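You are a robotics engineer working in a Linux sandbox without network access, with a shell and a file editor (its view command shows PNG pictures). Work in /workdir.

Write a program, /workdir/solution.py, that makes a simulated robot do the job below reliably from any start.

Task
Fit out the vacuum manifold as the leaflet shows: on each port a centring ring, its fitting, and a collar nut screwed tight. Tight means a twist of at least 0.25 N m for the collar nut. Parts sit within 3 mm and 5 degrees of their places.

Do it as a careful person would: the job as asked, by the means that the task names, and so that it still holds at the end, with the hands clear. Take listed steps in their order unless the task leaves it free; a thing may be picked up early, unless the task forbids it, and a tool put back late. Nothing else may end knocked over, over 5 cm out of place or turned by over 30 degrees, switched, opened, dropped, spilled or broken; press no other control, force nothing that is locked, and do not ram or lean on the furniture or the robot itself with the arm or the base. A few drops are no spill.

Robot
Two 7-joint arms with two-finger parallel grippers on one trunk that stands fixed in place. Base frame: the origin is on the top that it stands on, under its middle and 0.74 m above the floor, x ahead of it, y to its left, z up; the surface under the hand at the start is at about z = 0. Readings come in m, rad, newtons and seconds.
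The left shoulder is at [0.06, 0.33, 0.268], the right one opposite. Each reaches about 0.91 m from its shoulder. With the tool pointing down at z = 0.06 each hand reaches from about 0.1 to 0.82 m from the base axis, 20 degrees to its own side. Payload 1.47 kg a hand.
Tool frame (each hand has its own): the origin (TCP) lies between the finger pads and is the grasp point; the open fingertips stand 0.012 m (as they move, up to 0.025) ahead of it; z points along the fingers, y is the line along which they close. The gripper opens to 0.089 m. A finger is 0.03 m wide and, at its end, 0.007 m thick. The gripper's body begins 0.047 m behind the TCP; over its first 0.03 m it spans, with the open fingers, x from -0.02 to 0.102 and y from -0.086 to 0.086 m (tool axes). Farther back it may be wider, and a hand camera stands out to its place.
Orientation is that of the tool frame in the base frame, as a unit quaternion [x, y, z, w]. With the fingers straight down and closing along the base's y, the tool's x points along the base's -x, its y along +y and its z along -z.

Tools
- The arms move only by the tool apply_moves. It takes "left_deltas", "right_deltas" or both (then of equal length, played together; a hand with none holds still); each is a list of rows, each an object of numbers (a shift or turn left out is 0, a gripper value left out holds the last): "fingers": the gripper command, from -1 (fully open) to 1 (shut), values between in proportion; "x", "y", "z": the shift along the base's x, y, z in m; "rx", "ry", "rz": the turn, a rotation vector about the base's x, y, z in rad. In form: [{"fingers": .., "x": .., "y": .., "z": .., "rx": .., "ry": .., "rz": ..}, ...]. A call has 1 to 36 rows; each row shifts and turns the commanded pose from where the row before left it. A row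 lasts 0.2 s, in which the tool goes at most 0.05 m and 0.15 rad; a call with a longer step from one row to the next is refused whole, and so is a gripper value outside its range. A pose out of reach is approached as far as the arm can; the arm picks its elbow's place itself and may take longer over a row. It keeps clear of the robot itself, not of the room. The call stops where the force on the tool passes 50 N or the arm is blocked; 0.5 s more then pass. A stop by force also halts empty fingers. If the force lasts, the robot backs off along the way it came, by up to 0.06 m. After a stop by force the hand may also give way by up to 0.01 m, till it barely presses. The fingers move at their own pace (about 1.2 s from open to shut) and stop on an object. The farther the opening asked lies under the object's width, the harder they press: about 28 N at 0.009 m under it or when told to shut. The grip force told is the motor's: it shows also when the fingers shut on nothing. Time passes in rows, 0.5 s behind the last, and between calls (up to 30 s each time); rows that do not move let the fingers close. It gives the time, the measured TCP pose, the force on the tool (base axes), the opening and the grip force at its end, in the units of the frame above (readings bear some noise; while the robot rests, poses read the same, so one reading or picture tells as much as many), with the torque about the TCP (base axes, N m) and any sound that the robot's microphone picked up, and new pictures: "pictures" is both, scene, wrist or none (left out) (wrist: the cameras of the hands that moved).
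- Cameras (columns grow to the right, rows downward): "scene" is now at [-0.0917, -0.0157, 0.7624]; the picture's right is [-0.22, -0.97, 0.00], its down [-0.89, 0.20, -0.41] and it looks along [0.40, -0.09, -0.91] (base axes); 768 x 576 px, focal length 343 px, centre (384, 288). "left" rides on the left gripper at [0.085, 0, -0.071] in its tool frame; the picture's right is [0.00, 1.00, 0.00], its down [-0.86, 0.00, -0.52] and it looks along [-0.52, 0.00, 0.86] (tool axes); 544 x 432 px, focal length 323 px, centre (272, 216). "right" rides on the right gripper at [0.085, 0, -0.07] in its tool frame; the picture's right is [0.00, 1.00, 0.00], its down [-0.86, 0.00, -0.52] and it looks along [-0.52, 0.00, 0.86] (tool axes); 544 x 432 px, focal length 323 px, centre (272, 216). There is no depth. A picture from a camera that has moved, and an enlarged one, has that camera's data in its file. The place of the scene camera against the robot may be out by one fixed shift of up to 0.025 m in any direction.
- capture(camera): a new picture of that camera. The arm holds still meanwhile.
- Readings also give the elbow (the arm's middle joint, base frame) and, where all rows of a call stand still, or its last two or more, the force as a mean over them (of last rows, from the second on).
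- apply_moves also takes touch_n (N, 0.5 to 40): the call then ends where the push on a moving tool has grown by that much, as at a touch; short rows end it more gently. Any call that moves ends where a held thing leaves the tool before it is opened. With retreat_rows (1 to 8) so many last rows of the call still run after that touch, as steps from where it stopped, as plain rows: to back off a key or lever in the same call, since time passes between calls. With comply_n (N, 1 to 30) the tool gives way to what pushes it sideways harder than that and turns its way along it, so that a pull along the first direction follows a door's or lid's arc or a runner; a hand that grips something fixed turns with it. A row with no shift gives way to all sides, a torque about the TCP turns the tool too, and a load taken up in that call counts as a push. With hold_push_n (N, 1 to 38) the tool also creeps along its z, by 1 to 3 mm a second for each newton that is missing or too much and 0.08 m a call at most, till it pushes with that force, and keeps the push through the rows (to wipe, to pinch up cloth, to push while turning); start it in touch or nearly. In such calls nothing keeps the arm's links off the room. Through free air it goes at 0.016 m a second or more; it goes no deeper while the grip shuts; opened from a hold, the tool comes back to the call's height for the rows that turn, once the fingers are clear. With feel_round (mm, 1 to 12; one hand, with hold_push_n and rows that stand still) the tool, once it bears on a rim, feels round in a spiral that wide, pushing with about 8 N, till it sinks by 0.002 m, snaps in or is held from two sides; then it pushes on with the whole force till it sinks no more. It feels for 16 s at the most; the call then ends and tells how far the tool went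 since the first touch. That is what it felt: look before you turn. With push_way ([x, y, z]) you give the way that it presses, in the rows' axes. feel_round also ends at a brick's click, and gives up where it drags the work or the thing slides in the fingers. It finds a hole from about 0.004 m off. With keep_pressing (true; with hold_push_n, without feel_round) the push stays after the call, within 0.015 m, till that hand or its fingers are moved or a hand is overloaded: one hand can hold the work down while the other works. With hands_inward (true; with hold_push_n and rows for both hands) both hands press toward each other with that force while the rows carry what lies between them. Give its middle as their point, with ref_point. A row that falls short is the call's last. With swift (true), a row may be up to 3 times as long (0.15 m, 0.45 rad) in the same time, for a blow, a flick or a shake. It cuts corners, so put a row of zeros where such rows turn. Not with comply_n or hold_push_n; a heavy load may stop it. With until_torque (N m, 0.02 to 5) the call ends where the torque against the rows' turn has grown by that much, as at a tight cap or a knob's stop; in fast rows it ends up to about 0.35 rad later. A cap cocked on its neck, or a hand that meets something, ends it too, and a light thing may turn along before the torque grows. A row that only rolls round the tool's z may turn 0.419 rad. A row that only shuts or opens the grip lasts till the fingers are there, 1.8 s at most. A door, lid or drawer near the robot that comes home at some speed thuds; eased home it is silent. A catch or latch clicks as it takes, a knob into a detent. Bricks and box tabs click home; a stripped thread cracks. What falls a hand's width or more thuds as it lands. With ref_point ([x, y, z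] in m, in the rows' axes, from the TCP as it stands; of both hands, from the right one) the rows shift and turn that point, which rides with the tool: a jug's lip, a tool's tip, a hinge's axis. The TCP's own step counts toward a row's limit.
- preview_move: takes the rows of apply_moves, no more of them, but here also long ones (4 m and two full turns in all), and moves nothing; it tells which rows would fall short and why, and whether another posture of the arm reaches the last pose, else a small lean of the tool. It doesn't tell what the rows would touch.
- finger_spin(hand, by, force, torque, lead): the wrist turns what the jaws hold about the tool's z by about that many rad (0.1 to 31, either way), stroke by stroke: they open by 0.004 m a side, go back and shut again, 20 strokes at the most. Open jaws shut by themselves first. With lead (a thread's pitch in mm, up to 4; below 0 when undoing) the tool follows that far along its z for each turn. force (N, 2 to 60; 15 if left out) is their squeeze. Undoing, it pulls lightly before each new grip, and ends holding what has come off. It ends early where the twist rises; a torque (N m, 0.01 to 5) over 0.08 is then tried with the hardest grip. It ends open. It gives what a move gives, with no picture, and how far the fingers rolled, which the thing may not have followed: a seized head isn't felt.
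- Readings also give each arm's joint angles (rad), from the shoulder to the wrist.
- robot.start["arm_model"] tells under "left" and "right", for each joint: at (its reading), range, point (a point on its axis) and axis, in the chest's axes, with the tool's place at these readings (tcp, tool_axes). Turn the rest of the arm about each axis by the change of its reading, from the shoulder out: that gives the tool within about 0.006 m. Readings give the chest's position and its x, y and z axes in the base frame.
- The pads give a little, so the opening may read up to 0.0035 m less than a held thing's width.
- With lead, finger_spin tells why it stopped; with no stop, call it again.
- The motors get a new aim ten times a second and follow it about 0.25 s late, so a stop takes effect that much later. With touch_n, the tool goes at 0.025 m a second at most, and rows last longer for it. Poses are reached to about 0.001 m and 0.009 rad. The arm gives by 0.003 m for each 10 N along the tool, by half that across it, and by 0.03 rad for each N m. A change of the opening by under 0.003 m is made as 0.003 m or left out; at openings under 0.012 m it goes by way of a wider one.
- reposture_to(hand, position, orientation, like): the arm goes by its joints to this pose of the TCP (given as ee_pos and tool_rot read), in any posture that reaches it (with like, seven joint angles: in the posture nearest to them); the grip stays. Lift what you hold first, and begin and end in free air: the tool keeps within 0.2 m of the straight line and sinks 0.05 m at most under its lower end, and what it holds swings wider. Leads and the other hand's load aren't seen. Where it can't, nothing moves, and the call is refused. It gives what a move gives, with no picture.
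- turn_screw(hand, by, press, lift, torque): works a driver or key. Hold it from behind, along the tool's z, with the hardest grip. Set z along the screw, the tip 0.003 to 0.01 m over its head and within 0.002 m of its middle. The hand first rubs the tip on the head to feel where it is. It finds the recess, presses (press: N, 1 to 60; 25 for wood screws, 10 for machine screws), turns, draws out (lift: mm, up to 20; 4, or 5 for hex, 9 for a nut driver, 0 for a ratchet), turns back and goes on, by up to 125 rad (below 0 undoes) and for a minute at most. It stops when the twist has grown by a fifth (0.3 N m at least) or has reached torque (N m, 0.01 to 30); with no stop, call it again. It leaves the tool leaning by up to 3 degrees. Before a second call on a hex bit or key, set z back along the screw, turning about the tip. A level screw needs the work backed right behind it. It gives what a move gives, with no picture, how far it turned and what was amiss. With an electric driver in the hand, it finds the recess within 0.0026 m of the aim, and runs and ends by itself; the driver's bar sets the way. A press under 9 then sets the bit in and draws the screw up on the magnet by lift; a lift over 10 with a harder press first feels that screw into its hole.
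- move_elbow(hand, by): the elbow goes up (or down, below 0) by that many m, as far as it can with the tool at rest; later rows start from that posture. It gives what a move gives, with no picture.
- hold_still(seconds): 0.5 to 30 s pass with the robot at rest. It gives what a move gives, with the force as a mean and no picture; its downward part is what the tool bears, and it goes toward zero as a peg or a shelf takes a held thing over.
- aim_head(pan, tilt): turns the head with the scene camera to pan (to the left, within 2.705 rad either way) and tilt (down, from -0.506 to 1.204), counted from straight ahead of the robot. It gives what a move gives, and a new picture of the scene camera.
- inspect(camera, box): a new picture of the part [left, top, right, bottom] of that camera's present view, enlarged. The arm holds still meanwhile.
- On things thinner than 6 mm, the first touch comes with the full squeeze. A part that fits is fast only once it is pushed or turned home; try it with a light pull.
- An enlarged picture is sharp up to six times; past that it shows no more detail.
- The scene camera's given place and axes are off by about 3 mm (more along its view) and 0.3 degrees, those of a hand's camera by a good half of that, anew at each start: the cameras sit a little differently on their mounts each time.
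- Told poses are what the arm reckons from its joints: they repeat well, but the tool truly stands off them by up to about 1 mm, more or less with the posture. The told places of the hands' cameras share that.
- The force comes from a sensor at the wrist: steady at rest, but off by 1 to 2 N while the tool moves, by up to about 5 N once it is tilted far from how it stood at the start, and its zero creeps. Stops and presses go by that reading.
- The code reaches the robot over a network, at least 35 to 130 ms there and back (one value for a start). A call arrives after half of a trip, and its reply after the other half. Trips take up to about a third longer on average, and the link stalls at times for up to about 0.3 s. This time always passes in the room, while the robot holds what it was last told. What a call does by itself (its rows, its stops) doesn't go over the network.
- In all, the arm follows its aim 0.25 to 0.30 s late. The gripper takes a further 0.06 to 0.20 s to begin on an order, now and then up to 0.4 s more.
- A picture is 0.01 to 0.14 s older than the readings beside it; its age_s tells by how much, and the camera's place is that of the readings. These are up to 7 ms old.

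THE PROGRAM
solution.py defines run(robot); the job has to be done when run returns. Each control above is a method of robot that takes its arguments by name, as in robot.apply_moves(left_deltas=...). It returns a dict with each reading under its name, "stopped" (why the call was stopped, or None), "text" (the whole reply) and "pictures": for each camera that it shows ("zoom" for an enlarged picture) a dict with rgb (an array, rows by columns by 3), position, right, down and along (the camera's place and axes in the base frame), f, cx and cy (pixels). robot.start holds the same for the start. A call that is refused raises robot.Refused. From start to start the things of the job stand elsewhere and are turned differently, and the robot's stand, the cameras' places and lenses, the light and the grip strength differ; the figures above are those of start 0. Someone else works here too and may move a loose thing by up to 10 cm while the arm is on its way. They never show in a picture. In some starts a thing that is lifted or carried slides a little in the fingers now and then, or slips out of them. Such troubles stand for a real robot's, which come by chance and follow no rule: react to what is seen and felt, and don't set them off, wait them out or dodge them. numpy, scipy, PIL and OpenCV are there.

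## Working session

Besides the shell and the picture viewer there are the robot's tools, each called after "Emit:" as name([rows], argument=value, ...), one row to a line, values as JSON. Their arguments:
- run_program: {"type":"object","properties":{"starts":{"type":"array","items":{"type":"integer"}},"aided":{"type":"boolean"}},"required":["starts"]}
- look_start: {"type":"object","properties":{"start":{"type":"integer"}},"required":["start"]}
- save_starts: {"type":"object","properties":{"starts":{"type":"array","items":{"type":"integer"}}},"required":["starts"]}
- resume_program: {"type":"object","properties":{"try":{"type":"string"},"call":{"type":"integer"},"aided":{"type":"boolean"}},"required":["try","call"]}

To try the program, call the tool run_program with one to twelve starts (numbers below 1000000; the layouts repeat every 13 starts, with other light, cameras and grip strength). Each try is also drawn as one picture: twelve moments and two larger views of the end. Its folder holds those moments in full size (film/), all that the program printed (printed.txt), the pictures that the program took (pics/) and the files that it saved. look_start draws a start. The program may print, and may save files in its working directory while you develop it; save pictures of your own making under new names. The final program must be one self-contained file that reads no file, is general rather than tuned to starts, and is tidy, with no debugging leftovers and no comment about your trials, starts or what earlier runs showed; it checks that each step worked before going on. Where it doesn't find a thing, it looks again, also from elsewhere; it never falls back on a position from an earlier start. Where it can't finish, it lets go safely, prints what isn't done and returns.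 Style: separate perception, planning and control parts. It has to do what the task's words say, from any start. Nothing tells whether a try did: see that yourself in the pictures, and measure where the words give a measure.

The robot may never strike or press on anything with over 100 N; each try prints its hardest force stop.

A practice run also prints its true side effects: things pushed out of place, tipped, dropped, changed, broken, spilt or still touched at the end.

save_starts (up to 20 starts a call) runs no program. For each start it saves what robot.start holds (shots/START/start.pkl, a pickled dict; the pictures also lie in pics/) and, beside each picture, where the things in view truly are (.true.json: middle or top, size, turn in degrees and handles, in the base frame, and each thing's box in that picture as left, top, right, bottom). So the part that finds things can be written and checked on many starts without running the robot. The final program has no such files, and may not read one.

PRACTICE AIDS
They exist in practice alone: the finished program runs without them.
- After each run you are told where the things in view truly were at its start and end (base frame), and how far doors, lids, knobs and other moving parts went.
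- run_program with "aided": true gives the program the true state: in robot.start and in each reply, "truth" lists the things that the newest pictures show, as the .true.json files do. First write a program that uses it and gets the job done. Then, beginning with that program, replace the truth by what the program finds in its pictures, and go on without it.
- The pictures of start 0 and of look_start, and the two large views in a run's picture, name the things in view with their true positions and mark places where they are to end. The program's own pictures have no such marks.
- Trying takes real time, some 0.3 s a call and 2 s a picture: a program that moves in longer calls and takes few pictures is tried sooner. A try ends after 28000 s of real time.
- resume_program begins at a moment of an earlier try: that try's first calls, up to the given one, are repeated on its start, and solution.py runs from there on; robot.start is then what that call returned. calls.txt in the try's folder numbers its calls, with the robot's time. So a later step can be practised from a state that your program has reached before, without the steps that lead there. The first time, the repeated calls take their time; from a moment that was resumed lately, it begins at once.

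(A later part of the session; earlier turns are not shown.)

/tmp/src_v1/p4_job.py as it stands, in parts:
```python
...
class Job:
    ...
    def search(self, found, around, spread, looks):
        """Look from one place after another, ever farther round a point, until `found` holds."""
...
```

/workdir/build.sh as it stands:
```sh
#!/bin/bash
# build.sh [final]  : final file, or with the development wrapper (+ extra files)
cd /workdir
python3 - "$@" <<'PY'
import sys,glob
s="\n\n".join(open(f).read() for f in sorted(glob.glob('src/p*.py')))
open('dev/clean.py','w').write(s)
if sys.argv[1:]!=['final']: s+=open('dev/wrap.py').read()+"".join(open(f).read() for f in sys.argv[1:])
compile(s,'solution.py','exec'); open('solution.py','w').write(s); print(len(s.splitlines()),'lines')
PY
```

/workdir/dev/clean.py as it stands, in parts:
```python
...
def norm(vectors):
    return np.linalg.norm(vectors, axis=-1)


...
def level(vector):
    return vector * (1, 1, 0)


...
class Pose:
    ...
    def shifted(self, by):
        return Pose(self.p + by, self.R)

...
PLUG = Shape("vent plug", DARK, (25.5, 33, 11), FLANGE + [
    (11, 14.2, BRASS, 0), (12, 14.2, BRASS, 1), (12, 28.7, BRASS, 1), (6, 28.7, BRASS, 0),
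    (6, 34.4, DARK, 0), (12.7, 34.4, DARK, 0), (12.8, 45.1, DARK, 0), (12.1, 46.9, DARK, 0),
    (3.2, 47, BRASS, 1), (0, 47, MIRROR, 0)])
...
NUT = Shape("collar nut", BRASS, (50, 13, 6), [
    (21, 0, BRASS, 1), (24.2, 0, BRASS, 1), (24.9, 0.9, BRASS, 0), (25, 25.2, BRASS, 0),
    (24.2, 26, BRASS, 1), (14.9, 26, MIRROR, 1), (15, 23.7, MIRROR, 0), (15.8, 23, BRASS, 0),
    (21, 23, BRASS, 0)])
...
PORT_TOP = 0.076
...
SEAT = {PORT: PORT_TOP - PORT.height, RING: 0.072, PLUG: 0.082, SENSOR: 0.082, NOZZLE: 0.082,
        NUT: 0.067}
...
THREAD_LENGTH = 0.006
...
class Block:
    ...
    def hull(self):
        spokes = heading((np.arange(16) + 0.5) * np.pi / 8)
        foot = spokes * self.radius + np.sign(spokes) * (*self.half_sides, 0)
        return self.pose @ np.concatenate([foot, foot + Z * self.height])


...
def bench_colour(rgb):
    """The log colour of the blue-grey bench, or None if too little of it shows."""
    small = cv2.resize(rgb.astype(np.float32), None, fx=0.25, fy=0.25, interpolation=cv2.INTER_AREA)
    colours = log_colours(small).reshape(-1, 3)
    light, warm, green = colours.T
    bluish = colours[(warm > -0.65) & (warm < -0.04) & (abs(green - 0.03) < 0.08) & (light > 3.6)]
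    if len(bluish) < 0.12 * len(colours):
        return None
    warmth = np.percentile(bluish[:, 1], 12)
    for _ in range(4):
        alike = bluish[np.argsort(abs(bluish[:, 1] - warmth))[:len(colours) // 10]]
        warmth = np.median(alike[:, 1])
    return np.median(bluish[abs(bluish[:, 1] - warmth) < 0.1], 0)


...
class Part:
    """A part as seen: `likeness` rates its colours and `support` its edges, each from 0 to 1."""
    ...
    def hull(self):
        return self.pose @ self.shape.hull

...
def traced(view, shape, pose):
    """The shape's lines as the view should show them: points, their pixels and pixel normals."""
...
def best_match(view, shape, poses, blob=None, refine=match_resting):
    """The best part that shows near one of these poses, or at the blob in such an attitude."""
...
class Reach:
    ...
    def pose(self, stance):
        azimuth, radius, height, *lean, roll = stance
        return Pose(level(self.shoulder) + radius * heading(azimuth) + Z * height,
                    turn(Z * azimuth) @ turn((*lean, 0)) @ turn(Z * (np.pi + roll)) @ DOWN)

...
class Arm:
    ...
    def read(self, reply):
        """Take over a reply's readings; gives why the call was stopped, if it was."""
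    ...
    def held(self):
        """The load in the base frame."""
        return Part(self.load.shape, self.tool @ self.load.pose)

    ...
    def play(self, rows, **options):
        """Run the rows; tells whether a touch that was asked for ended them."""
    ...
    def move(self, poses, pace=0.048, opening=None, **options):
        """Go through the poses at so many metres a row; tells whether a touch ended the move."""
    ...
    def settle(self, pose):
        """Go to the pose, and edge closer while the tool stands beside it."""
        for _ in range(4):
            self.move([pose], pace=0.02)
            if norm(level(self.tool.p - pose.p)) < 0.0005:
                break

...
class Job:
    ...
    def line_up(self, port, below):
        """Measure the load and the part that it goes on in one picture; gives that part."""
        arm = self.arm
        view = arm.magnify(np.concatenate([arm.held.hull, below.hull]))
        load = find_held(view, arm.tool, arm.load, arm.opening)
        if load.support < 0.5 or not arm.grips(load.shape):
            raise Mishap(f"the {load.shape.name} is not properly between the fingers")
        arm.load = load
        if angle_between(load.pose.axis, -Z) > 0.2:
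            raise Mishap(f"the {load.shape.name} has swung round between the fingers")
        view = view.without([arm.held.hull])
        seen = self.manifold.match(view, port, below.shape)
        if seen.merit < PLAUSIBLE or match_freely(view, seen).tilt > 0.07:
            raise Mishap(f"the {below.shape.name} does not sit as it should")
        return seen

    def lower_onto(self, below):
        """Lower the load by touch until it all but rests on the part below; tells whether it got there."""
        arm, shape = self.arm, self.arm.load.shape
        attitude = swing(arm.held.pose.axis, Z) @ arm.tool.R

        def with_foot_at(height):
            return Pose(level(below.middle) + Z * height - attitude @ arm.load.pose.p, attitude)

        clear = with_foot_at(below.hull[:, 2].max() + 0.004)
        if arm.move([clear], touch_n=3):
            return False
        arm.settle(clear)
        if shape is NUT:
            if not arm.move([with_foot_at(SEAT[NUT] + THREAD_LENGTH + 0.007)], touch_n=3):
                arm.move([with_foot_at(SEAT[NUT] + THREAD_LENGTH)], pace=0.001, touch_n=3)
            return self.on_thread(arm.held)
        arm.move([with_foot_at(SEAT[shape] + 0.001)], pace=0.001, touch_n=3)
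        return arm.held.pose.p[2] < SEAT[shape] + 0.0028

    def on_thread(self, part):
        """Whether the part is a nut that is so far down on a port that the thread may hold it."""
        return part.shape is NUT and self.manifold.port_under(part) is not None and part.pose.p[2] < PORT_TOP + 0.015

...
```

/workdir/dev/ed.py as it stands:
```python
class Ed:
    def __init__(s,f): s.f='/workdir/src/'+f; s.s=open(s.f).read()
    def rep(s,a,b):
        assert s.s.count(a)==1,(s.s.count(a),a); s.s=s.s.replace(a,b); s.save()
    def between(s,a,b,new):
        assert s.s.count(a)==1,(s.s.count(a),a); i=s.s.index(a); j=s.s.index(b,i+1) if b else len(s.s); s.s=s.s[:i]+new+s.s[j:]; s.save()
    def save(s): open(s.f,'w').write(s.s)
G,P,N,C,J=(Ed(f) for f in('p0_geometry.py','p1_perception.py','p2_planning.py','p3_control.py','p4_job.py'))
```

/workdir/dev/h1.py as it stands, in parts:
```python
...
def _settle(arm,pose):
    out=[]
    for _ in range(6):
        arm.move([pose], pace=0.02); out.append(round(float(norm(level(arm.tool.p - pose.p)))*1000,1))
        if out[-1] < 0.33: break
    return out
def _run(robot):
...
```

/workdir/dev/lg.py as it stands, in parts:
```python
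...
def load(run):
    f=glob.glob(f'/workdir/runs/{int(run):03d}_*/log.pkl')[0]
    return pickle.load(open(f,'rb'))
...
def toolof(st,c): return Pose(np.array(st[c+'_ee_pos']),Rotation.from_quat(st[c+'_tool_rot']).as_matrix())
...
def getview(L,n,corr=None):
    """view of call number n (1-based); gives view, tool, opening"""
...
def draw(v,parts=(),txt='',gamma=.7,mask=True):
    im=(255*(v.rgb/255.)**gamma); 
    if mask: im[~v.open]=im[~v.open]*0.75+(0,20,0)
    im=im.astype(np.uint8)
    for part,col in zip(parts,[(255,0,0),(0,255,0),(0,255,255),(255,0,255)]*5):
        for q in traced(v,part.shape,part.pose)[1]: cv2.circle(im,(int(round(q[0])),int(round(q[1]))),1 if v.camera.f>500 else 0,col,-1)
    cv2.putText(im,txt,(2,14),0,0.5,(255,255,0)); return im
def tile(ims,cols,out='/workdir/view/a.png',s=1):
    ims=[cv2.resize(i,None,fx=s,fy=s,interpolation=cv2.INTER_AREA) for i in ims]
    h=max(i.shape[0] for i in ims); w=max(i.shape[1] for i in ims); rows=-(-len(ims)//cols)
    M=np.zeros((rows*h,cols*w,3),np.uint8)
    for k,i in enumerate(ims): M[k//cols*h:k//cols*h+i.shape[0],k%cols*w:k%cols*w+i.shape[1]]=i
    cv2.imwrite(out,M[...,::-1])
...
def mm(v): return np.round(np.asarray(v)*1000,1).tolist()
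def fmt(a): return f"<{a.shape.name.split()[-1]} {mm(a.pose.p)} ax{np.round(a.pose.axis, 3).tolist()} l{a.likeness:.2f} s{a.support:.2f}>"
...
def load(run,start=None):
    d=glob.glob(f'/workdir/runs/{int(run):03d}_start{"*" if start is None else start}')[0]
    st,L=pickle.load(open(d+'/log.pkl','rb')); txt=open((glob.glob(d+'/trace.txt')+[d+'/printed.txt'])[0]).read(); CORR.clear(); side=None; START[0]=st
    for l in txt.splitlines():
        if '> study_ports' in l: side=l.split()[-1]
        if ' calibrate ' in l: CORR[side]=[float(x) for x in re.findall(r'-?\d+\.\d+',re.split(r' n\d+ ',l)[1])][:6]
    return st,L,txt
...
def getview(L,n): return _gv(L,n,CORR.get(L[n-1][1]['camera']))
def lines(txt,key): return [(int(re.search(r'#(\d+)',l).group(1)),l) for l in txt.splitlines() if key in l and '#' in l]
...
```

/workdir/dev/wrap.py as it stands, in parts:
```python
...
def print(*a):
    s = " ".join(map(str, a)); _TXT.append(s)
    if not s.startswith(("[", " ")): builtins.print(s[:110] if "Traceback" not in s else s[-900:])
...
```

```bash
cd /workdir; python3 - <<'E'
exec(open('dev/ed.py').read())
J.rep('''        """Measure the load and the part that it goes on in one picture; gives that part."""''','''        """Measure the load and the part that it goes on in one picture.

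        Gives that part, moved to where the port's axis most likely is, for it has some play.
        """''')
J.rep('''does not sit as it should")
        return seen
''','''does not sit as it should")
        return replace(seen, pose=seen.pose.shifted(0.4 * (below.middle - seen.middle)))
''')
J.between('''        clear = with_foot_at(below''','''    def on_thread''','''        def sinks_to(height, **options):
            if arm.move([with_foot_at(height)], touch_n=3, **options):
                return False
            arm.settle(with_foot_at(height))
            return True

        if not sinks_to(below.hull[:, 2].max() + 0.004):
            return False
        if shape is NUT:
            if sinks_to(PORT_TOP + 0.003):
                arm.move([with_foot_at(SEAT[NUT] + THREAD_LENGTH)], pace=0.001, touch_n=3)
            return self.on_thread(arm.held)
        sinks_to(SEAT[shape] + 0.001, pace=0.001)
        return arm.held.pose.p[2] < SEAT[shape] + 0.0028

''')
C.rep('''        for _ in range(4):
            self.move([pose], pace=0.02)
            if norm(level(self.tool.p - pose.p)) < 0.0005:
                break
''','''        for _ in range(6):
            if norm(level(self.tool.p - pose.p)) > 0.0004:
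                self.move([pose], pace=0.02)
''')
C.rep('"""Go to the pose, and edge closer while the tool stands beside it."""','"""Edge closer to the pose while the tool stands beside it."""')
E
grep -n "" runs/015_start27/trace.txt | grep -n "plug" | sed -n 1,14p | cut -c1-260; echo; grep -B6 -m2 "blocked" runs/015_start28/trace.txt | cut -c1-260
```

```text
4:4:[13 #17]    look  -> . +<plug [177.7, -326.7, 0.0] ax[0.0, 0.0, 1.0] l0.96 s0.86> +<ring [258.3, -199.3, -0.0] ax[0.0, 0.0, 1.0] l0.96 s0.94> +<ring [124.8, -119.5, 0.0] ax[0.0, 0.0, 1.0] l0.87 s0.94>
51:51:[120 #90] > pick_up [<plug [180.5, -325.1, 0.0] ax[0.0, 0.0, 1.0] l0.96 s0.86>]
56:56:[132 #99]    confirm <plug [180.2, -326.5, 0.0] ax[0.0, 0.0, 1.0] l0.96 s0.86> -> None 
57:57:[136 #102] > lose <plug [180.2, -326.5, 0.0] ax[0.0, 0.0, 1.0] l0.96 s0.86>
58:58:Trying again: the vent plug is no longer where it was.
60:60:[140 #106]    look  -> . +<plug [180.2, -326.5, 0.0] ax[0.0, 0.0, 1.0] l0.90 s0.91> -plug
61:61:[140 #106] > pick_up [<plug [180.2, -326.5, 0.0] ax[0.0, 0.0, 1.0] l0.90 s0.91>]
64:64:[143 #109]    confirm <plug [180.1, -326.4, 0.0] ax[0.0, 0.0, 1.0] l0.90 s0.91> -> None 
65:65:[148 #112] > lose <plug [180.1, -326.4, 0.0] ax[0.0, 0.0, 1.0] l0.90 s0.91>
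66:66:Trying again: the vent plug is no longer where it was.
68:68:[151 #116]    look  -> . +<plug [180.4, -326.4, 0.0] ax[0.0, 0.0, 1.0] l0.91 s0.90> -plug
69:69:[151 #116] > pick_up [<plug [180.4, -326.4, 0.0] ax[0.0, 0.0, 1.0] l0.91 s0.90>]
72:72:[155 #119]    confirm <plug [180.2, -326.6, 0.0] ax[0.0, 0.0, 1.0] l0.91 s0.90> -> None 
73:73:[159 #122] > lose <plug [180.2, -326.6, 0.0] ax[0.0, 0.0, 1.0] l0.91 s0.90>

Trying again: stopped in row 4 (left hand): the held thing left the tool; the commanded pose is now the measured one.
[156 #112] > back_off 
[157 #114]    find_held <pose [357.9, -201.0, 92.5]> <plug [0.3, 0.0, 46.6] ax[-0.003, -0.0, -1.0] l1.00 s1.00> 0.0000 -> <plug [-9.5, 0.0, 45.2] ax[0.293, -0.0, -0.956] l1.00 s0.01> 
[157 #114] > lose <plug [357.8, -201.1, 45.9] ax[0.0, -0.0, 1.0] l1.00 s1.00>
[157 #116]    look  -> . +<plug [387.7, -218.2, 18.4] ax[0.855, -0.511, -0.088] l0.94 s0.75> -plug
[157 #116] > pick_up [<plug [387.7, -218.2, 18.4] ax[0.855, -0.511, -0.088] l0.94 s0.75>]
[191 #124]    STOP apply_moves stopped in row 5 (right hand): the arm was blocked (hand on something outside); the commanded pose is now the measured one
Trying again: stopped in row 5 (right hand): the arm was blocked (hand on something outside); the commanded pose is now the measured one.
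```

```bash
cd /workdir; bash build.sh; sed -n 52,58p runs/015_start27/trace.txt | cut -c1-200; python3 - <<'E'
exec(open('dev/lg.py').read())
st,L,txt=load(15,27)
ims=[]
for n in (99,102):
    v,tool,op=getview(L,n); p=Part(PLUG,Pose(np.array([0.1802,-0.3265,0]))); s=best_match(v,PLUG,[p.pose]); print(n,fmt(s),op,traced(v,PLUG,p.pose)[3]); ims.append(draw(v,[p],str(n)))
st,L,txt=load(15,28)
for n,l in lines(txt,''):
    if 116<=n<=150 or ('STOP' in l or 'pick_up' in l) and 150<n<300: print(l[:200])
for n in range(117,126): print(n,L[n-1][0],[ (k,len(v)) if 'deltas' in k else (k,v) for k,v in L[n-1][1].items()],L[n-1][2].get('right_ee_pos'),L[n-1][2].get('right_ft_force'),L[n-1][2].get('right_elbow'),L[n-1][2].get('right_joint angles'))
n=[k for k in range(124,135) if L[k-1][0]=='capture'][0]; ims.append(draw(getview(L,n)[0],[],str(n)))
tile(ims,3)
E
```

```text
1756 lines
      PREVIEW left hand would fall short: row 27, 28 (row 27: the arm would meet the other arm; short by 0.205 m and 0.0 rad; no clear posture reaches the last pose from here)
      PREVIEW left hand would fall short: row 28 (row 28: the arm would meet the robot's body; short by 0.027 m and 0.0 rad; no clear posture reaches the last pose from here)
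[132 #98]    approach  -> <goal right [180.1, -324.9, 48.9] st[0.04, 0.12, 0.05, 0.19, 0.46, -0.39] c2.05> 
[132 #99]    look  -> . -ring
[132 #99]    confirm <plug [180.2, -326.5, 0.0] ax[0.0, 0.0, 1.0] l0.96 s0.86> -> None 
[136 #102] > lose <plug [180.2, -326.5, 0.0] ax[0.0, 0.0, 1.0] l0.96 s0.86>
Trying again: the vent plug is no longer where it was.
99 <plug [180.2, -326.4, 0.0] ax[0.0, 0.0, 1.0] l0.79 s0.80> 0.0396 1.0
102 <plug [166.3, -322.9, 0.0] ax[0.0, 0.0, 1.0] l0.52 s0.17> 0.0396 1.0
[157 #116]    look  -> . +<plug [387.7, -218.2, 18.4] ax[0.855, -0.511, -0.088] l0.94 s0.75> -plug
[157 #116] > pick_up [<plug [387.7, -218.2, 18.4] ax[0.855, -0.511, -0.088] l0.94 s0.75>]
[191 #124]    STOP apply_moves stopped in row 5 (right hand): the arm was blocked (hand on something outside); the commanded pose is now the measured one
[191 #124] > back_off 
[191 #125]    look  -> . 
[191 #125] > pick_up [<plug [387.7, -218.2, 18.4] ax[0.855, -0.511, -0.088] l0.94 s0.75>]
[195 #127]    STOP apply_moves stopped in row 3 (right hand): the arm was blocked (hand on something outside); the commanded pose is now the measured one
[195 #127] > back_off 
[195 #128]    look  -> . 
[195 #128] > pick_up [<plug [387.7, -218.2, 18.4] ax[0.855, -0.511, -0.088] l0.94 s0.75>]
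[199 #130]    STOP apply_moves stopped in row 3 (right hand): the arm was blocked (hand on something outside); the commanded pose is now the measured one
[199 #130] > back_off 
[199 #131]    look  -> . 
[199 #131] > pick_up [<plug [387.7, -218.2, 18.4] ax[0.855, -0.511, -0.088] l0.94 s0.75>]
[203 #133]    STOP apply_moves stopped in row 3 (right hand): the arm was blocked (hand on something outside); the commanded pose is now the measured one
[203 #133] > back_off 
[203 #134]    look  -> . 
[203 #134] > pick_up [<plug [387.7, -218.2, 18.4] ax[0.855, -0.511, -0.088] l0.94 s0.75>]
[205 #136]    STOP apply_moves stopped in row 3 (right hand): the arm was blocked (hand on something outside); the commanded pose is now the measured one
[205 #136] > back_off 
[205 #137]    look  -> . 
[205 #137] > pick_up [<plug [387.7, -218.2, 18.4] ax[0.855, -0.511, -0.088] l0.94 s0.75>]
[209 #139]    STOP apply_moves stopped in row 3 (right hand): the arm was blocked (hand on something outside); the commanded pose is now the measured one
[209 #139] > back_off 
[209 #140]    look  -> . 
[209 #140] > pick_up [<plug [387.7, -218.2, 18.4] ax[0.855, -0.511, -0.088] l0.94 s0.75>]
[213 #142]    STOP apply_moves stopped in row 3 (right hand): the arm was blocked (hand on something outside); the commanded pose is now the measured one
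[213 #142] > back_off 
[213 #143]    look  -> . 
[213 #143] > pick_up [<plug [387.7, -218.2, 18.4] ax[0.855, -0.511, -0.088] l0.94 s0.75>]
[216 #145]    STOP apply_moves stopped in row 3 (right hand): the arm was blocked (hand on something outside); the commanded pose is now the measured one
[216 #145] > back_off 
[216 #146]    look  -> . 
[216 #146] > pick_up [<plug [387.7, -218.2, 18.4] ax[0.855, -0.511, -0.088] l0.94 s0.75>]
[220 #148]    STOP apply_moves stopped in row 3 (right hand): the arm was blocked (hand on something outside); the commanded pose is now the measured one
[220 #148] > back_off 
[220 #149]    look  -> . 
[220 #149] > pick_up [<plug [387.7, -218.2, 18.4] ax[0.855, -0.511, -0.088] l0.94 s0.75>]
[223 #151]    STOP apply_moves stopped in row 3 (right hand): the arm was blocked (hand on something outside); the commanded pose is now the measured one
[223 #152] > pick_up [<plug [387.7, -218.2, 18.4] ax[0.855, -0.511, -0.088] l0.94 s0.75>]
[226 #154]    STOP apply_moves stopped in row 3 (right hand): the arm was blocked (hand on something outside); the commanded pose is now the measured one
[226 #155] > pick_up [<plug [387.7, -218.2, 18.4] ax[0.855, -0.511, -0.088] l0.94 s0.75>]
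[230 #157]    STOP apply_moves stopped in row 3 (right hand): the arm was blocked (hand on something outside); the commanded pose is now the measured one
[230 #158] > pick_up [<plug [387.7, -218.2, 18.4] ax[0.855, -0.511, -0.088] l0.94 s0.75>]
[234 #160]    STOP apply_moves stopped in row 3 (right hand): the arm was blocked; the commanded pose is now the measured one
[234 #161] > pick_up [<plug [387.7, -218.2, 18.4] ax[0.855, -0.511, -0.088] l0.94 s0.75>]
[243 #166]    STOP apply_moves stopped in row 2 (right hand): the arm was blocked (hand on something outside); the commanded pose is now the measured one
[244 #168] > pick_up [<plug [387.0, -216.6, 18.9] ax[0.859, -0.492, -0.141] l0.94 s0.75>]
[250 #173]    STOP apply_moves stopped in row 2 (right hand): the arm was blocked (hand on something outside); the commanded pose is now the measured one
[251 #175] > pick_up [<plug [387.0, -216.6, 18.8] ax[0.86, -0.491, -0.138] l0.94 s0.75>]
[257 #180]    STOP apply_moves stopped in row 2 (right hand): the arm was blocked; the commanded pose is now the measured one
[258 #182] > pick_up [<plug [387.1, -216.7, 18.9] ax[0.861, -0.489, -0.14] l0.94 s0.75>]
[265 #188]    STOP apply_moves stopped in row 2 (right hand): the arm was blocked; the commanded pose is now the measured one
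[266 #190] > pick_up [<plug [387.0, -216.8, 18.9] ax[0.86, -0.491, -0.141] l0.94 s0.75>]
[273 #195]    STOP apply_moves stopped in row 2 (right hand): the arm was blocked; the commanded pose is now the measured one
[274 #198] > pick_up [<plug [387.0, -216.6, 19.0] ax[0.861, -0.489, -0.142] l0.94 s0.75>]
[281 #204]    STOP apply_moves stopped in row 3 (right hand): the arm was blocked; the commanded pose is now the measured one
[283 #206] > pick_up [<plug [387.1, -216.7, 18.8] ax[0.86, -0.491, -0.139] l0.94 s0.75>]
[309 #223] > pick_up [<plug [389.9, -149.6, 0.0] ax[0.0, 0.0, 1.0] l0.96 s0.91>]
[332 #241] > pick_up [<sensor [376.8, 119.4, -0.0] ax[0.0, 0.0, 1.0] l0.87 s0.90>]
[346 #251]    STOP apply_moves stopped in row 15 (right hand): the held thing left the tool; the commanded pose is now the measured one
[356 #265] > pick_up [<sensor [367.9, -39.4, 18.7] ax[0.694, 0.712, -0.106] l0.96 s0.85>]
[383 #281] > pick_up [<sensor [390.8, -10.2, 0.0] ax[0.0, 0.0, 1.0] l0.85 s1.00>]
[409 #299] > pick_up [<nozzle [299.3, 88.0, -0.0] ax[0.0, 0.0, 1.0] l0.92 s0.87>]
117 preview_move [('left_deltas', 27)] None None None None
118 apply_moves [('left_deltas', 36)] [0.2464, -0.5651, 0.3604] [0.0, -0.4, -0.1] [-0.1049, -0.3441, 0.515] [-0.075, -0.738, -0.529, 2.176, -0.337, 1.625, 1.895]
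119 apply_moves [('left_deltas', 2)] [0.2463, -0.5652, 0.3604] [0.0, -0.4, 0.0] [-0.1049, -0.3441, 0.515] [-0.075, -0.738, -0.529, 2.176, -0.339, 1.625, 1.895]
120 move_elbow [('hand', 'right'), ('by', 0.2)] [0.2466, -0.5651, 0.3603] [0.1, -0.2, 0.0] [-0.0739, -0.2961, 0.5318] [-0.382, -0.648, -0.351, 2.189, -0.201, 1.571, 1.731]
121 preview_move [('right_deltas', 18)] None None None None
122 apply_moves [('right_deltas', 36)] [0.4174, -0.3339, 0.3608] [0.3, -0.4, 0.3] [0.1711, -0.3271, 0.5441] [0.365, 0.237, -0.789, 1.545, 0.525, 2.238, -1.822]
123 apply_moves [('right_deltas', 11)] [0.4229, -0.2392, 0.3603] [0.1, -0.4, 0.5] [0.2251, -0.3101, 0.5148] [0.265, 0.429, -0.48, 1.374, 0.654, 2.436, -2.646]
124 apply_moves [('right_deltas', 7), ('touch_n', 8)] [0.4267, -0.2389, 0.2105] [-0.1, -0.7, 0.4] [0.243, -0.2938, 0.4999] [0.323, 0.515, -0.483, 1.656, 0.583, 2.077, -2.869]
125 capture [('camera', 'right')] None None None None
```

View /workdir/view/a.png

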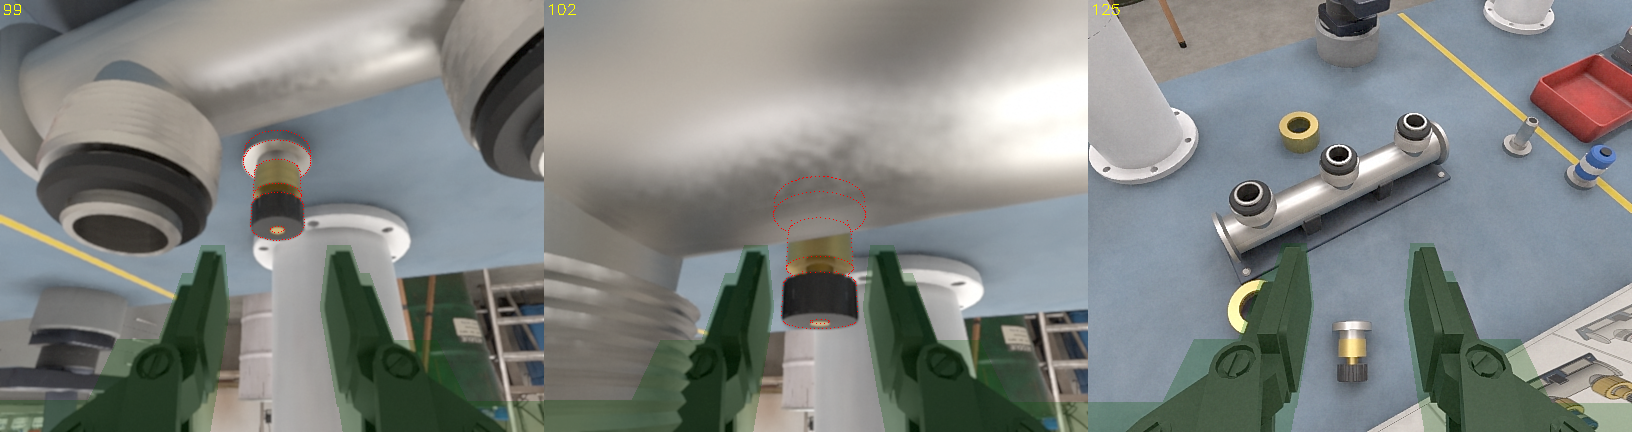

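```bash
cd /workdir; python3 - <<'E'
exec(open('dev/lg.py').read())
st,L,txt=load(15,28)
for n in list(range(122,215)):
    name,k,r=L[n-1]
    if name!='apply_moves': continue
    rows=k['right_deltas']; t=toolof(r,'right')
    print(n,len(rows),mm([sum(x.get(c,0) for x in rows) for c in 'xyz']),np.round([sum(x.get(c,0) for x in rows) for c in ('rx','ry','rz')],2).tolist(),round(rows[0].get('fingers',9),3),k.get('touch_n'),r['time_s'],r['right_ee_pos'],np.round(t.axis,2).tolist(),r['right_ft_force'],r['right_opening'],(r['stopped'] or '')[11:17])
print(L[123][1]); print(L[126][1]); print({k:v for k,v in L[126][2].items() if 'right' in k})
for l in txt.splitlines():
    if 'approach' in l and 190<int(re.search(r'#(\d+)',l).group(1))<225: print(l)
E
```

```text
122 36 [171.3, 231.4, 0.0] [1.34, -0.81, 3.52] 0.112 None 179.3 [0.4174, -0.3339, 0.3608] [-0.53, 0.55, -0.64] [0.3, -0.4, 0.3] 0.0391 
123 11 [5.8, 94.0, 0.0] [0.72, -0.25, 0.72] 0.112 None 182.2 [0.4229, -0.2392, 0.3603] [-0.77, 0.46, -0.43] [0.1, -0.4, 0.5] 0.0391 
124 7 [0.4, -0.2, -268.6] [-0.0, 0.0, -0.0] 0.112 8 190.8 [0.4267, -0.2389, 0.2105] [-0.75, 0.46, -0.47] [-0.1, -0.7, 0.4] 0.0391 row 5 
127 6 [-3.0, -0.8, -118.8] [-0.0, 0.05, 0.0] 0.112 8 195.1 [0.4282, -0.2394, 0.206] [-0.75, 0.47, -0.47] [0.4, -0.5, 0.1] 0.0391 row 3 
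130 6 [-4.5, -0.3, -114.3] [-0.0, 0.06, 0.0] 0.112 8 198.6 [0.4331, -0.2395, 0.1951] [-0.75, 0.46, -0.47] [0.2, -0.7, 0.2] 0.0391 row 3 
133 6 [-9.4, -0.2, -103.4] [-0.0, 0.05, -0.0] 0.112 8 202.6 [0.4278, -0.2401, 0.2018] [-0.75, 0.46, -0.47] [0.3, -0.3, 0.2] 0.0391 row 3 
136 6 [-4.1, 0.4, -110.1] [0.0, 0.05, -0.0] 0.112 8 205.3 [0.4245, -0.2394, 0.1999] [-0.78, 0.46, -0.43] [0.5, -0.5, 0.4] 0.0391 row 3 
139 6 [-0.8, -0.3, -108.2] [0.0, -0.0, -0.0] 0.112 8 208.7 [0.4339, -0.2393, 0.1897] [-0.75, 0.46, -0.47] [-0.1, -0.6, 0.3] 0.0391 row 3 
142 6 [-10.2, -0.4, -98.0] [-0.0, 0.06, -0.01] 0.112 8 212.8 [0.4266, -0.239, 0.1993] [-0.75, 0.46, -0.47] [0.2, -0.4, 0.2] 0.0391 row 3 
145 6 [-2.9, -0.7, -107.6] [-0.0, 0.05, -0.0] 0.112 8 216.4 [0.434, -0.2401, 0.186] [-0.75, 0.46, -0.47] [0.2, -0.5, 0.4] 0.0391 row 3 
148 5 [-10.3, 0.4, -94.3] [-0.0, 0.05, -0.0] 0.112 8 219.7 [0.4334, -0.2396, 0.1851] [-0.75, 0.46, -0.47] [0.2, -0.5, 0.4] 0.0391 row 3 
151 5 [-9.7, -0.1, -93.4] [-0.01, 0.05, -0.0] 0.112 8 222.9 [0.435, -0.2402, 0.1827] [-0.75, 0.46, -0.47] [0.4, -0.4, 0.2] 0.0391 row 3 
154 5 [-11.3, 0.5, -91.0] [0.0, 0.05, -0.0] 0.112 8 226.5 [0.4352, -0.2402, 0.182] [-0.75, 0.46, -0.48] [1.2, -0.6, 1.1] 0.0391 row 3 
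157 5 [-11.5, 0.5, -90.3] [0.0, 0.06, -0.0] 0.112 8 230.4 [0.4359, -0.2405, 0.1799] [-0.75, 0.46, -0.47] [0.8, -0.5, 0.5] 0.0391 row 3 
160 5 [-12.2, 0.8, -88.2] [0.0, 0.06, -0.0] 0.112 8 233.7 [0.4272, -0.2421, 0.168] [-0.77, 0.47, -0.44] [0.2, -0.4, 0.3] 0.0391 row 3 
163 5 [-3.5, 2.4, -76.3] [0.0, 0.02, 0.01] 0.112 8 239.2 [0.4234, -0.2409, 0.0921] [-0.77, 0.46, -0.43] [0.2, -0.5, 0.5] 0.0391 
165 2 [-0.5, 2.7, -1.0] [0.0, 0.0, -0.0] 9 None 240.7 [0.4233, -0.2372, 0.0912] [-0.77, 0.46, -0.43] [0.3, -0.6, 0.3] 0.0391 
166 3 [-0.2, -0.2, -63.2] [0.0, 0.0, -0.0] 9 5 242.8 [0.4231, -0.2378, 0.0582] [-0.77, 0.46, -0.43] [0.3, -0.4, 0.5] 0.0391 row 2 
167 3 [-0.1, 0.2, 32.7] [0.0, 0.0, -0.0] 9 None 244.1 [0.4235, -0.2373, 0.0914] [-0.77, 0.46, -0.43] [0.3, -0.6, 0.5] 0.0391 
170 4 [-0.1, 0.2, 0.6] [0.0, 0.0, 0.02] 0.112 8 246.3 [0.4233, -0.2378, 0.0922] [-0.78, 0.45, -0.43] [0.4, -0.4, 0.5] 0.0391 
172 2 [-0.0, 0.3, -0.3] [0.0, 0.0, 0.0] 9 None 247.8 [0.4234, -0.2378, 0.0923] [-0.78, 0.45, -0.43] [0.6, -0.3, 0.5] 0.0391 
173 3 [-0.1, 0.3, -64.6] [0.0, 0.0, 0.0] 9 5 249.9 [0.4242, -0.2382, 0.0608] [-0.78, 0.45, -0.44] [0.4, -0.6, 0.6] 0.0391 row 2 
174 3 [-1.0, 0.9, 30.9] [0.0, 0.0, 0.01] 9 None 251.2 [0.4228, -0.2372, 0.0922] [-0.79, 0.44, -0.43] [0.2, -0.4, 0.4] 0.0391 
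177 4 [0.2, -0.0, -0.2] [0.0, -0.0, -0.0] 0.112 8 253.4 [0.4243, -0.2373, 0.092] [-0.78, 0.45, -0.43] [0.4, -0.6, 0.5] 0.0391 
179 2 [-0.5, -0.0, -0.1] [0.0, -0.0, 0.0] 9 None 254.9 [0.4228, -0.2371, 0.0922] [-0.78, 0.45, -0.43] [0.4, -0.6, 0.5] 0.0391 
180 3 [0.2, -0.1, -64.5] [-0.0, 0.0, 0.0] 9 5 257.3 [0.4248, -0.239, 0.0546] [-0.78, 0.45, -0.43] [0.3, -0.6, 0.6] 0.0391 row 2 
181 3 [-1.5, 1.7, 37.1] [0.0, 0.0, 0.0] 9 None 258.5 [0.4229, -0.2374, 0.0924] [-0.78, 0.45, -0.43] [0.3, -0.6, 0.6] 0.0391 
184 4 [0.2, 0.1, -0.3] [0.0, 0.0, 0.0] 0.112 8 260.8 [0.4231, -0.2374, 0.0922] [-0.78, 0.44, -0.43] [0.4, -0.6, 0.5] 0.0391 
187 2 [0.0, -0.1, -0.2] [0.0, 0.0, -0.0] 9 None 262.4 [0.4231, -0.2374, 0.0922] [-0.78, 0.44, -0.43] [0.4, -0.7, 0.6] 0.0391 
188 3 [0.1, -0.0, -64.6] [0.0, 0.0, -0.0] 9 5 264.6 [0.4236, -0.2373, 0.0585] [-0.79, 0.44, -0.43] [0.2, -0.6, 0.8] 0.0391 row 2 
189 3 [-0.4, -0.1, 33.2] [0.0, -0.0, -0.0] 9 None 265.8 [0.4236, -0.2372, 0.0919] [-0.79, 0.44, -0.43] [0.2, -0.8, 0.7] 0.0391 
192 4 [-0.2, -0.1, -0.1] [0.0, -0.0, -0.0] 0.112 8 268.1 [0.4237, -0.2372, 0.0918] [-0.79, 0.44, -0.43] [0.2, -1.0, 0.7] 0.0391 
194 2 [-0.3, 0.1, -0.0] [0.0, -0.0, -0.0] 9 None 269.6 [0.4228, -0.2372, 0.0915] [-0.78, 0.45, -0.44] [0.5, -0.8, 0.6] 0.0391 
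195 3 [0.2, -0.0, -64.2] [0.0, 0.0, 0.0] 9 5 272.7 [0.4239, -0.2384, 0.0367] [-0.78, 0.45, -0.44] [0.3, -0.6, 0.6] 0.0391 row 2 
196 4 [-0.7, 1.2, 55.0] [0.0, 0.0, 0.0] 9 None 274.1 [0.4229, -0.2376, 0.0925] [-0.78, 0.45, -0.44] [0.4, -0.7, 0.5] 0.0391 
200 4 [0.2, 0.2, -0.4] [0.0, 0.0, 0.0] 0.112 8 276.6 [0.4234, -0.2368, 0.0913] [-0.79, 0.44, -0.43] [0.4, -0.8, 0.5] 0.0391 
203 2 [0.0, -0.3, 0.1] [0.0, -0.0, -0.0] 9 None 278.1 [0.4234, -0.2369, 0.0913] [-0.79, 0.44, -0.43] [0.3, -0.8, 0.5] 0.0391 
204 3 [-0.1, -0.2, -64.1] [0.0, -0.0, -0.0] 9 5 281.3 [0.4239, -0.238, 0.0337] [-0.78, 0.45, -0.44] [0.5, -0.8, 0.7] 0.0391 row 3 
205 4 [-0.6, 0.7, 57.9] [0.0, 0.01, 0.0] 9 None 282.8 [0.4234, -0.2384, 0.0915] [-0.78, 0.45, -0.43] [0.3, -0.8, 0.6] 0.0391 
208 4 [-0.1, 0.5, 0.1] [0.0, -0.0, 0.0] 0.112 8 285.0 [0.4235, -0.2373, 0.0925] [-0.78, 0.45, -0.43] [0.3, -0.7, 0.5] 0.0391 
210 2 [-0.3, -0.0, -0.4] [-0.0, -0.0, 0.0] 9 None 286.5 [0.4234, -0.2371, 0.0914] [-0.79, 0.44, -0.43] [0.0, -0.8, 0.6] 0.0391 
211 3 [-0.1, -0.1, -64.2] [0.0, -0.0, -0.0] 9 5 289.8 [0.4227, -0.2379, 0.0272] [-0.78, 0.45, -0.44] [0.1, -0.8, 0.8] 0.0391 
213 1 [0, 0, 0] [0, 0, 0] 1.0 None 291.5 [0.4226, -0.2378, 0.0273] [-0.78, 0.45, -0.44] [-0.1, -1.1, 1.3] 0.0257 
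214 5 [0.2, 0.3, 64.4] [0.0, 0.0, 0.0] 9 None 293.1 [0.4235, -0.2375, 0.0918] [-0.79, 0.44, -0.43] [0.2, -0.8, -0.5] 0.0257 
{'right_deltas': [{'x': 6.255722842576916e-05, 'y': -4.135299620151393e-05, 'z': -0.04476393131413777, 'rx': -0.0003359213783243501, 'ry': 0.0003950559267089409, 'rz': -0.0003529042668662698, 'fingers': 0.1123595505617977}, {'x': 6.255722842576916e-05, 'y': -4.135299620151393e-05, 'z': -0.04476393131413777, 'rx': -0.0003359213783243501, 'ry': 0.0003950559267089409, 'rz': -0.0003529042668662698, 'fingers': 0.1123595505617977}, {'x': 6.255722842576916e-05, 'y': -4.135299620151393e-05, 'z': -0.04476393131413777, 'rx': -0.0003359213783243501, 'ry': 0.0003950559267089409, 'rz': -0.0003529042668662698, 'fingers': 0.1123595505617977}, {'x': 6.255722842576916e-05, 'y': -4.135299620151393e-05, 'z': -0.04476393131413777, 'rx': -0.0003359213783243501, 'ry': 0.0003950559267089409, 'rz': -0.0003529042668662698, 'fingers': 0.1123595505617977}, {'x': 6.255722842576916e-05, 'y': -4.135299620151393e-05, 'z': -0.04476393131413777, 'rx': -0.0003359213783243501, 'ry': 0.0003950559267089409, 'rz': -0.0003529042668662698, 'fingers': 0.1123595505617977}, {'x': 6.255722842576916e-05, 'y': -4.135299620151393e-05, 'z': -0.04476393131413777, 'rx': -0.0003359213783243501, 'ry': 0.0003950559267089409, 'rz': -0.0003529042668662698, 'fingers': 0.1123595505617977}, {'x': 0.0, 'y': 0.0, 'z': 0.0, 'rx': 0.0, 'ry': 0.0, 'rz': 0.0, 'fingers': 0.1123595505617977}], 'touch_n': 8}
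{'right_deltas': [{'x': 5.551115123125783e-17, 'y': 0.0, 'z': 0.0, 'rx': -3.0225479646735855e-16, 'ry': 1.0923148581989874e-16, 'rz': -2.1708168283405808e-16, 'fingers': 0.1123595505617977}, {'x': -0.003049313258890851, 'y': -0.0007962359544181341, 'z': 0.0, 'rx': -0.0027222368195667923, 'ry': 0.05166749170012144, 'rz': 0.0010268481625748547, 'fingers': 0.1123595505617977}, {'x': 0.0, 'y': 0.0, 'z': -0.0395945292949422, 'rx': 1.8371193520160625e-16, 'ry': -4.2452791923016263e-17, 'rz': 8.466417016205576e-17, 'fingers': 0.1123595505617977}, {'x': 0.0, 'y': 0.0, 'z': -0.0395945292949422, 'rx': 1.8371193520160625e-16, 'ry': -4.2452791923016263e-17, 'rz': 8.466417016205576e-17, 'fingers': 0.1123595505617977}, {'x': 0.0, 'y': 0.0, 'z': -0.0395945292949422, 'rx': 1.8371193520160625e-16, 'ry': -4.2452791923016263e-17, 'rz': 8.466417016205576e-17, 'fingers': 0.1123595505617977}, {'x': 0.0, 'y': 0.0, 'z': 0.0, 'rx': 0.0, 'ry': 0.0, 'rz': 0.0, 'fingers': 0.1123595505617977}], 'touch_n': 8}
{'right_ee_pos': [0.4282, -0.2394, 0.206], 'right_tool_rot': [0.22, 0.829, 0.15, -0.491], 'right_ft_force': [0.4, -0.5, 0.1], 'right_moment': [0.01, 0.02, -0.05], 'right_opening': 0.0391, 'right_gripper_force': 0.0, 'right_joint angles': [0.305, 0.518, -0.461, 1.655, 0.576, 2.065, -2.871], 'right_elbow': [0.2452, -0.296, 0.4989], "right joints allow a turn about the tool's z of": [6.283, -0.175], 'the right wrist leant on something, up to 58 N': '', 'stopped in row 3 (right hand)': 'the arm was blocked (hand on something outside); the commanded pose is now the measured one'}
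[268 #192]    approach  -> <goal right [423.2, -237.4, 27.4] st[0.25, 0.37, 0.03, 0.78, 0.81, 2.37] c2.37> 
[277 #200]    approach  -> <goal right [423.2, -237.2, 27.4] st[0.25, 0.37, 0.03, 0.78, 0.81, 2.37] c2.37> 
[285 #208]    approach  -> <goal right [423.3, -237.4, 27.4] st[0.25, 0.37, 0.03, 0.78, 0.81, 2.37] c2.36> 
[301 #217]    approach  -> <goal right [383.0, -137.9, 40.0] st[0.54, 0.38, 0.04, -0.58, 0.01, 1.56] c-0.80> 
```

```bash
cd /workdir; cat > dev/keys.py <<'E'
import sys,glob,pickle,re,collections
K=collections.defaultdict(collections.Counter)
for f in sorted(sum((glob.glob(f'/workdir/runs/{int(r):03d}_*/log.pkl') for r in sys.argv[1:]),[]) or glob.glob('/workdir/runs/*/log.pkl')):
    st,L=pickle.load(open(f,'rb'))
    for name,k,r in L:
        if isinstance(r,dict) and name!='preview_move':
            for key in r:
                if not key.startswith(('left_','right_','chest','head','time_s','text','truth','pictures')) and key!='stopped' and 'joints allow' not in key: K[re.sub(r'left|right','X',re.sub(r'[-\d.]+','N',key+': '+str(r[key])))[:130]][f.split('/')[-2].replace('_start',':').lstrip('0')]+=1
for k,v in K.items(): print(k,sum(v.values()),list(v)[-5:])
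E
python3 dev/keys.py; cat dev/kin.py | head -30; python3 - <<'E'
import pickle,numpy as np
st=pickle.load(open('/workdir/shots/0/start.pkl','rb'))
for k,v in st['arm_model']['right'].items(): print(k,np.round(v,3).tolist())
E
```

```text
class Kin:
    def __init__(s,model,chest):
        s.at=np.array(model['at']); s.lo,s.hi=np.array(model['range']).T
        s.point=np.array(model['point'])+chest; s.axis=np.array(model['axis']); s.axis/=np.linalg.norm(s.axis,axis=1)[:,None]
        s.tcp=np.array(model['tcp'])+chest; s.tool=Rot.from_matrix(np.array(model['tool_axes']).T).as_matrix()
    def fk(s,q):
        T=Rot.from_rotvec(s.axis*(q-s.at)[:,None]).as_matrix()
        R=np.eye(3); t=np.zeros(3); P=[];A=[]
        for i in range(7):
            P.append(R@s.point[i]+t); A.append(R@s.axis[i])
            t=t+R@(s.point[i]-T[i]@s.point[i]); R=R@T[i]
        return R@s.tcp+t,R@s.tool,np.array(P),np.array(A)
    def ik(s,p,Rt,q,n=60,hold=None):
        q=np.array(q,float)
        for k in range(n):
            x,R,P,A=s.fk(q); e=np.r_[p-x,0.3*Rot.from_matrix(Rt@R.T).as_rotvec()]
            if np.linalg.norm(e)<1e-4: return q
            J=np.r_[np.cross(A,x-P).T,0.3*A.T]
            if hold is not None: J[:,hold]=0
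            d=J.T@np.linalg.solve(J@J.T+1e-4*np.eye(6),e); d*=min(1,0.4/abs(d).max())
            q=np.clip(q+d,s.lo,s.hi)
        return None
at [1.287, -0.765, -0.772, 2.287, -0.508, 1.471, -2.411]
range [[-3.054, 3.054], [-2.025, 2.059], [-3.054, 3.054], [-0.052, 3.159], [-3.054, 3.054], [-1.658, 3.107], [-3.054, 3.054]]
point [[0.06, -0.33, 0.0], [0.06, -0.33, 0.0], [0.003, -0.525, 0.211], [0.046, -0.509, 0.237], [0.33, -0.305, 0.271], [0.33, -0.305, 0.271], [0.387, -0.255, 0.174]]
axis [[0.0, 0.0, 1.0], [-0.96, 0.28, 0.0], [-0.194, -0.665, 0.721], [-0.547, 0.684, 0.483], [0.742, 0.663, -0.1], [-0.667, 0.745, -0.001], [0.001, -0.0, -1.0]]Traceback (most recent call last):
  File "/workdir/dev/keys.py", line 4, in <module>
    st,L=pickle.load(open(f,'rb'))
    ^^^^
ValueError: too many values to unpack (expected 2)
Traceback (most recent call last):
  File "<stdin>", line 3, in <module>
numpy._core._exceptions._UFuncOutputCastingError: Cannot cast ufunc 'multiply' output from dtype('float64') to dtype('bool') with casting rule 'same_kind'
```

View /workdir/start0/pics/000_scene.png

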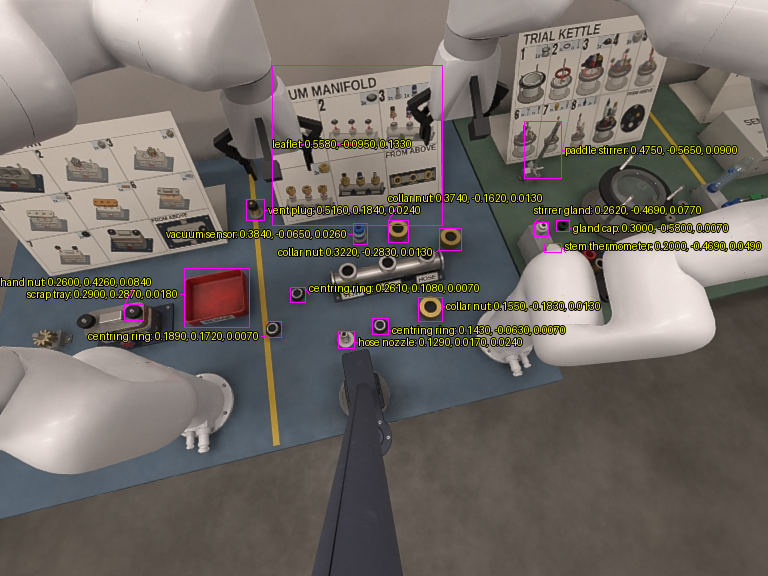

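```bash
cd /workdir; sed -i "s/    st,L=pickle.load(open(f,'rb'))/    L=pickle.load(open(f,'rb')); L=L[1] if len(L)==2 else []/" dev/keys.py; python3 dev/keys.py;  python3 - <<'E'
exec(open('/workdir/dev/lg.py').read())
st,L,txt=load(15,28)
for n in range(118,215):
    r=L[n-1][2]
    ks=[k for k in r if 'leant' in k]
    if ks or n in (121,214): print(n,ks,[(t['centre'],t['yaw'],t['tilt']) for t in r['truth'] if t['name']=='leaflet'])
print([(t['centre'],t['size']) for t in L[-1][2]['truth'] if t['name']=='leaflet'])
import json
for s in range(13):
    T=json.load(open(glob.glob(f'/workdir/shots/{s}/pics/*scene*.true.json')[0])); T=T if isinstance(T,list) else list(T.values())[0]
    print(s,[(t.get('centre') or t.get('middle'),t['yaw']) for t in T if t['name']=='leaflet'])
E
cat runs/015_start28/printed.txt | tail -3; ls runs/015_start28
```

```text
taken:  1651 ['15:25', '15:27', '15:28', '15:29', '15:30']
N times; it has an f, cx and cy of its own:  1366 ['15:25', '15:27', '15:28', '15:29', '15:30']
X hand out of reach, approached as far as the arm can: row N 496 ['15:25', '15:27', '15:28', '15:29', '15:30']
stopped in row N (X hand): the force on the tool changed by as much as was asked; the commanded pose now lies on the row's line, a 320 ['17:21', '18:21', '20:21', '21:21', '22:21']
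stopped in row N (X hand): the held thing X the tool; the commanded pose is now the measured one 28 ['12:6', '15:19', '15:20', '15:28', '15:29']
fingers rolled: N 181 ['15:24', '15:25', '15:28', '15:29', '15:30']
strokes: N 181 ['15:24', '15:25', '15:28', '15:29', '15:30']
heard: thud 7 ['11:9', '12:12', '12:18', '15:20', '15:28']
stops so far: N, the hardest at N N 214 ['11:12', '11:5', '15:24', '18:21']
stopped in row N (X hand): the force on the tool passed its limit at N N (the readings are from after the stop); the commanded pos 5 ['11:12', '11:5', '15:24', '18:21']
the X wrist leant on something, up to N N:  21 ['15:28']
hardest press of base, trunk or arm so far: N N 173 ['15:28']
stops so far: N 173 ['15:28']
stopped in row N (X hand): the arm was blocked (hand on something outside); the commanded pose is now the measured one 14 ['15:28']
stopped in row N (X hand): the arm was blocked; the commanded pose is now the measured one 5 ['15:28']
the X forearm leant on something, up to N N:  2 ['15:29']
121 [] []
124 ['the right wrist leant on something, up to 58 N'] [([0.575, -0.139, 0.133], -96.0, 0)]
127 ['the right wrist leant on something, up to 58 N'] [([0.577, -0.14, 0.133], -95.0, 0)]
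130 ['the right wrist leant on something, up to 58 N'] [([0.58, -0.141, 0.133], -95.0, 0)]
133 ['the right wrist leant on something, up to 58 N'] [([0.581, -0.141, 0.133], -94.0, 0)]
136 ['the right wrist leant on something, up to 34 N'] [([0.582, -0.141, 0.133], -94.0, 0)]
139 ['the right wrist leant on something, up to 58 N'] [([0.584, -0.142, 0.135], -94.0, 1)]
142 ['the right wrist leant on something, up to 58 N'] [([0.585, -0.143, 0.133], -94.0, 0)]
145 ['the right wrist leant on something, up to 56 N'] [([0.587, -0.144, 0.133], -93.0, 0)]
148 ['the right wrist leant on something, up to 56 N'] [([0.589, -0.144, 0.133], -92.0, 0)]
151 ['the right wrist leant on something, up to 57 N'] [([0.591, -0.145, 0.134], -92.0, 1)]
154 ['the right wrist leant on something, up to 58 N'] [([0.59, -0.145, 0.133], -92.0, 0)]
157 ['the right wrist leant on something, up to 57 N'] [([0.592, -0.146, 0.133], -91.0, 0)]
160 ['the right wrist leant on something, up to 43 N'] [([0.603, -0.14, 0.133], -89.0, 0)]
163 ['the right wrist leant on something, up to 10 N'] [([0.619, -0.129, 0.133], -84.0, 0)]
166 ['the right wrist leant on something, up to 13 N'] [([0.627, -0.121, 0.133], -82.0, 0)]
173 ['the right wrist leant on something, up to 15 N'] [([0.627, -0.119, 0.133], -82.0, 0)]
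180 ['the right wrist leant on something, up to 23 N'] [([0.629, -0.112, 0.133], -83.0, 0)]
188 ['the right wrist leant on something, up to 14 N'] [([0.629, -0.112, 0.133], -83.0, 0)]
195 ['the right wrist leant on something, up to 25 N'] [([0.631, -0.104, 0.133], -84.0, 0)]
204 ['the right wrist leant on something, up to 16 N'] [([0.631, -0.101, 0.133], -84.0, 0)]
211 ['the right wrist leant on something, up to 6 N'] [([0.632, -0.098, 0.133], -84.0, 0)]
214 [] [([0.632, -0.098, 0.133], -84.0, 0)]
[]
Trying again: the collar nut is no longer where it was.
The manifold is fitted out.
sim 883.4 real 874 cpu 60 calls 429 pics 115
calls.txt
film
film.png
log.pkl
pics
printed.txt
solution.py
trace.txtTraceback (most recent call last):
  File "<stdin>", line 11, in <module>
TypeError: 'float' object is not iterable
```

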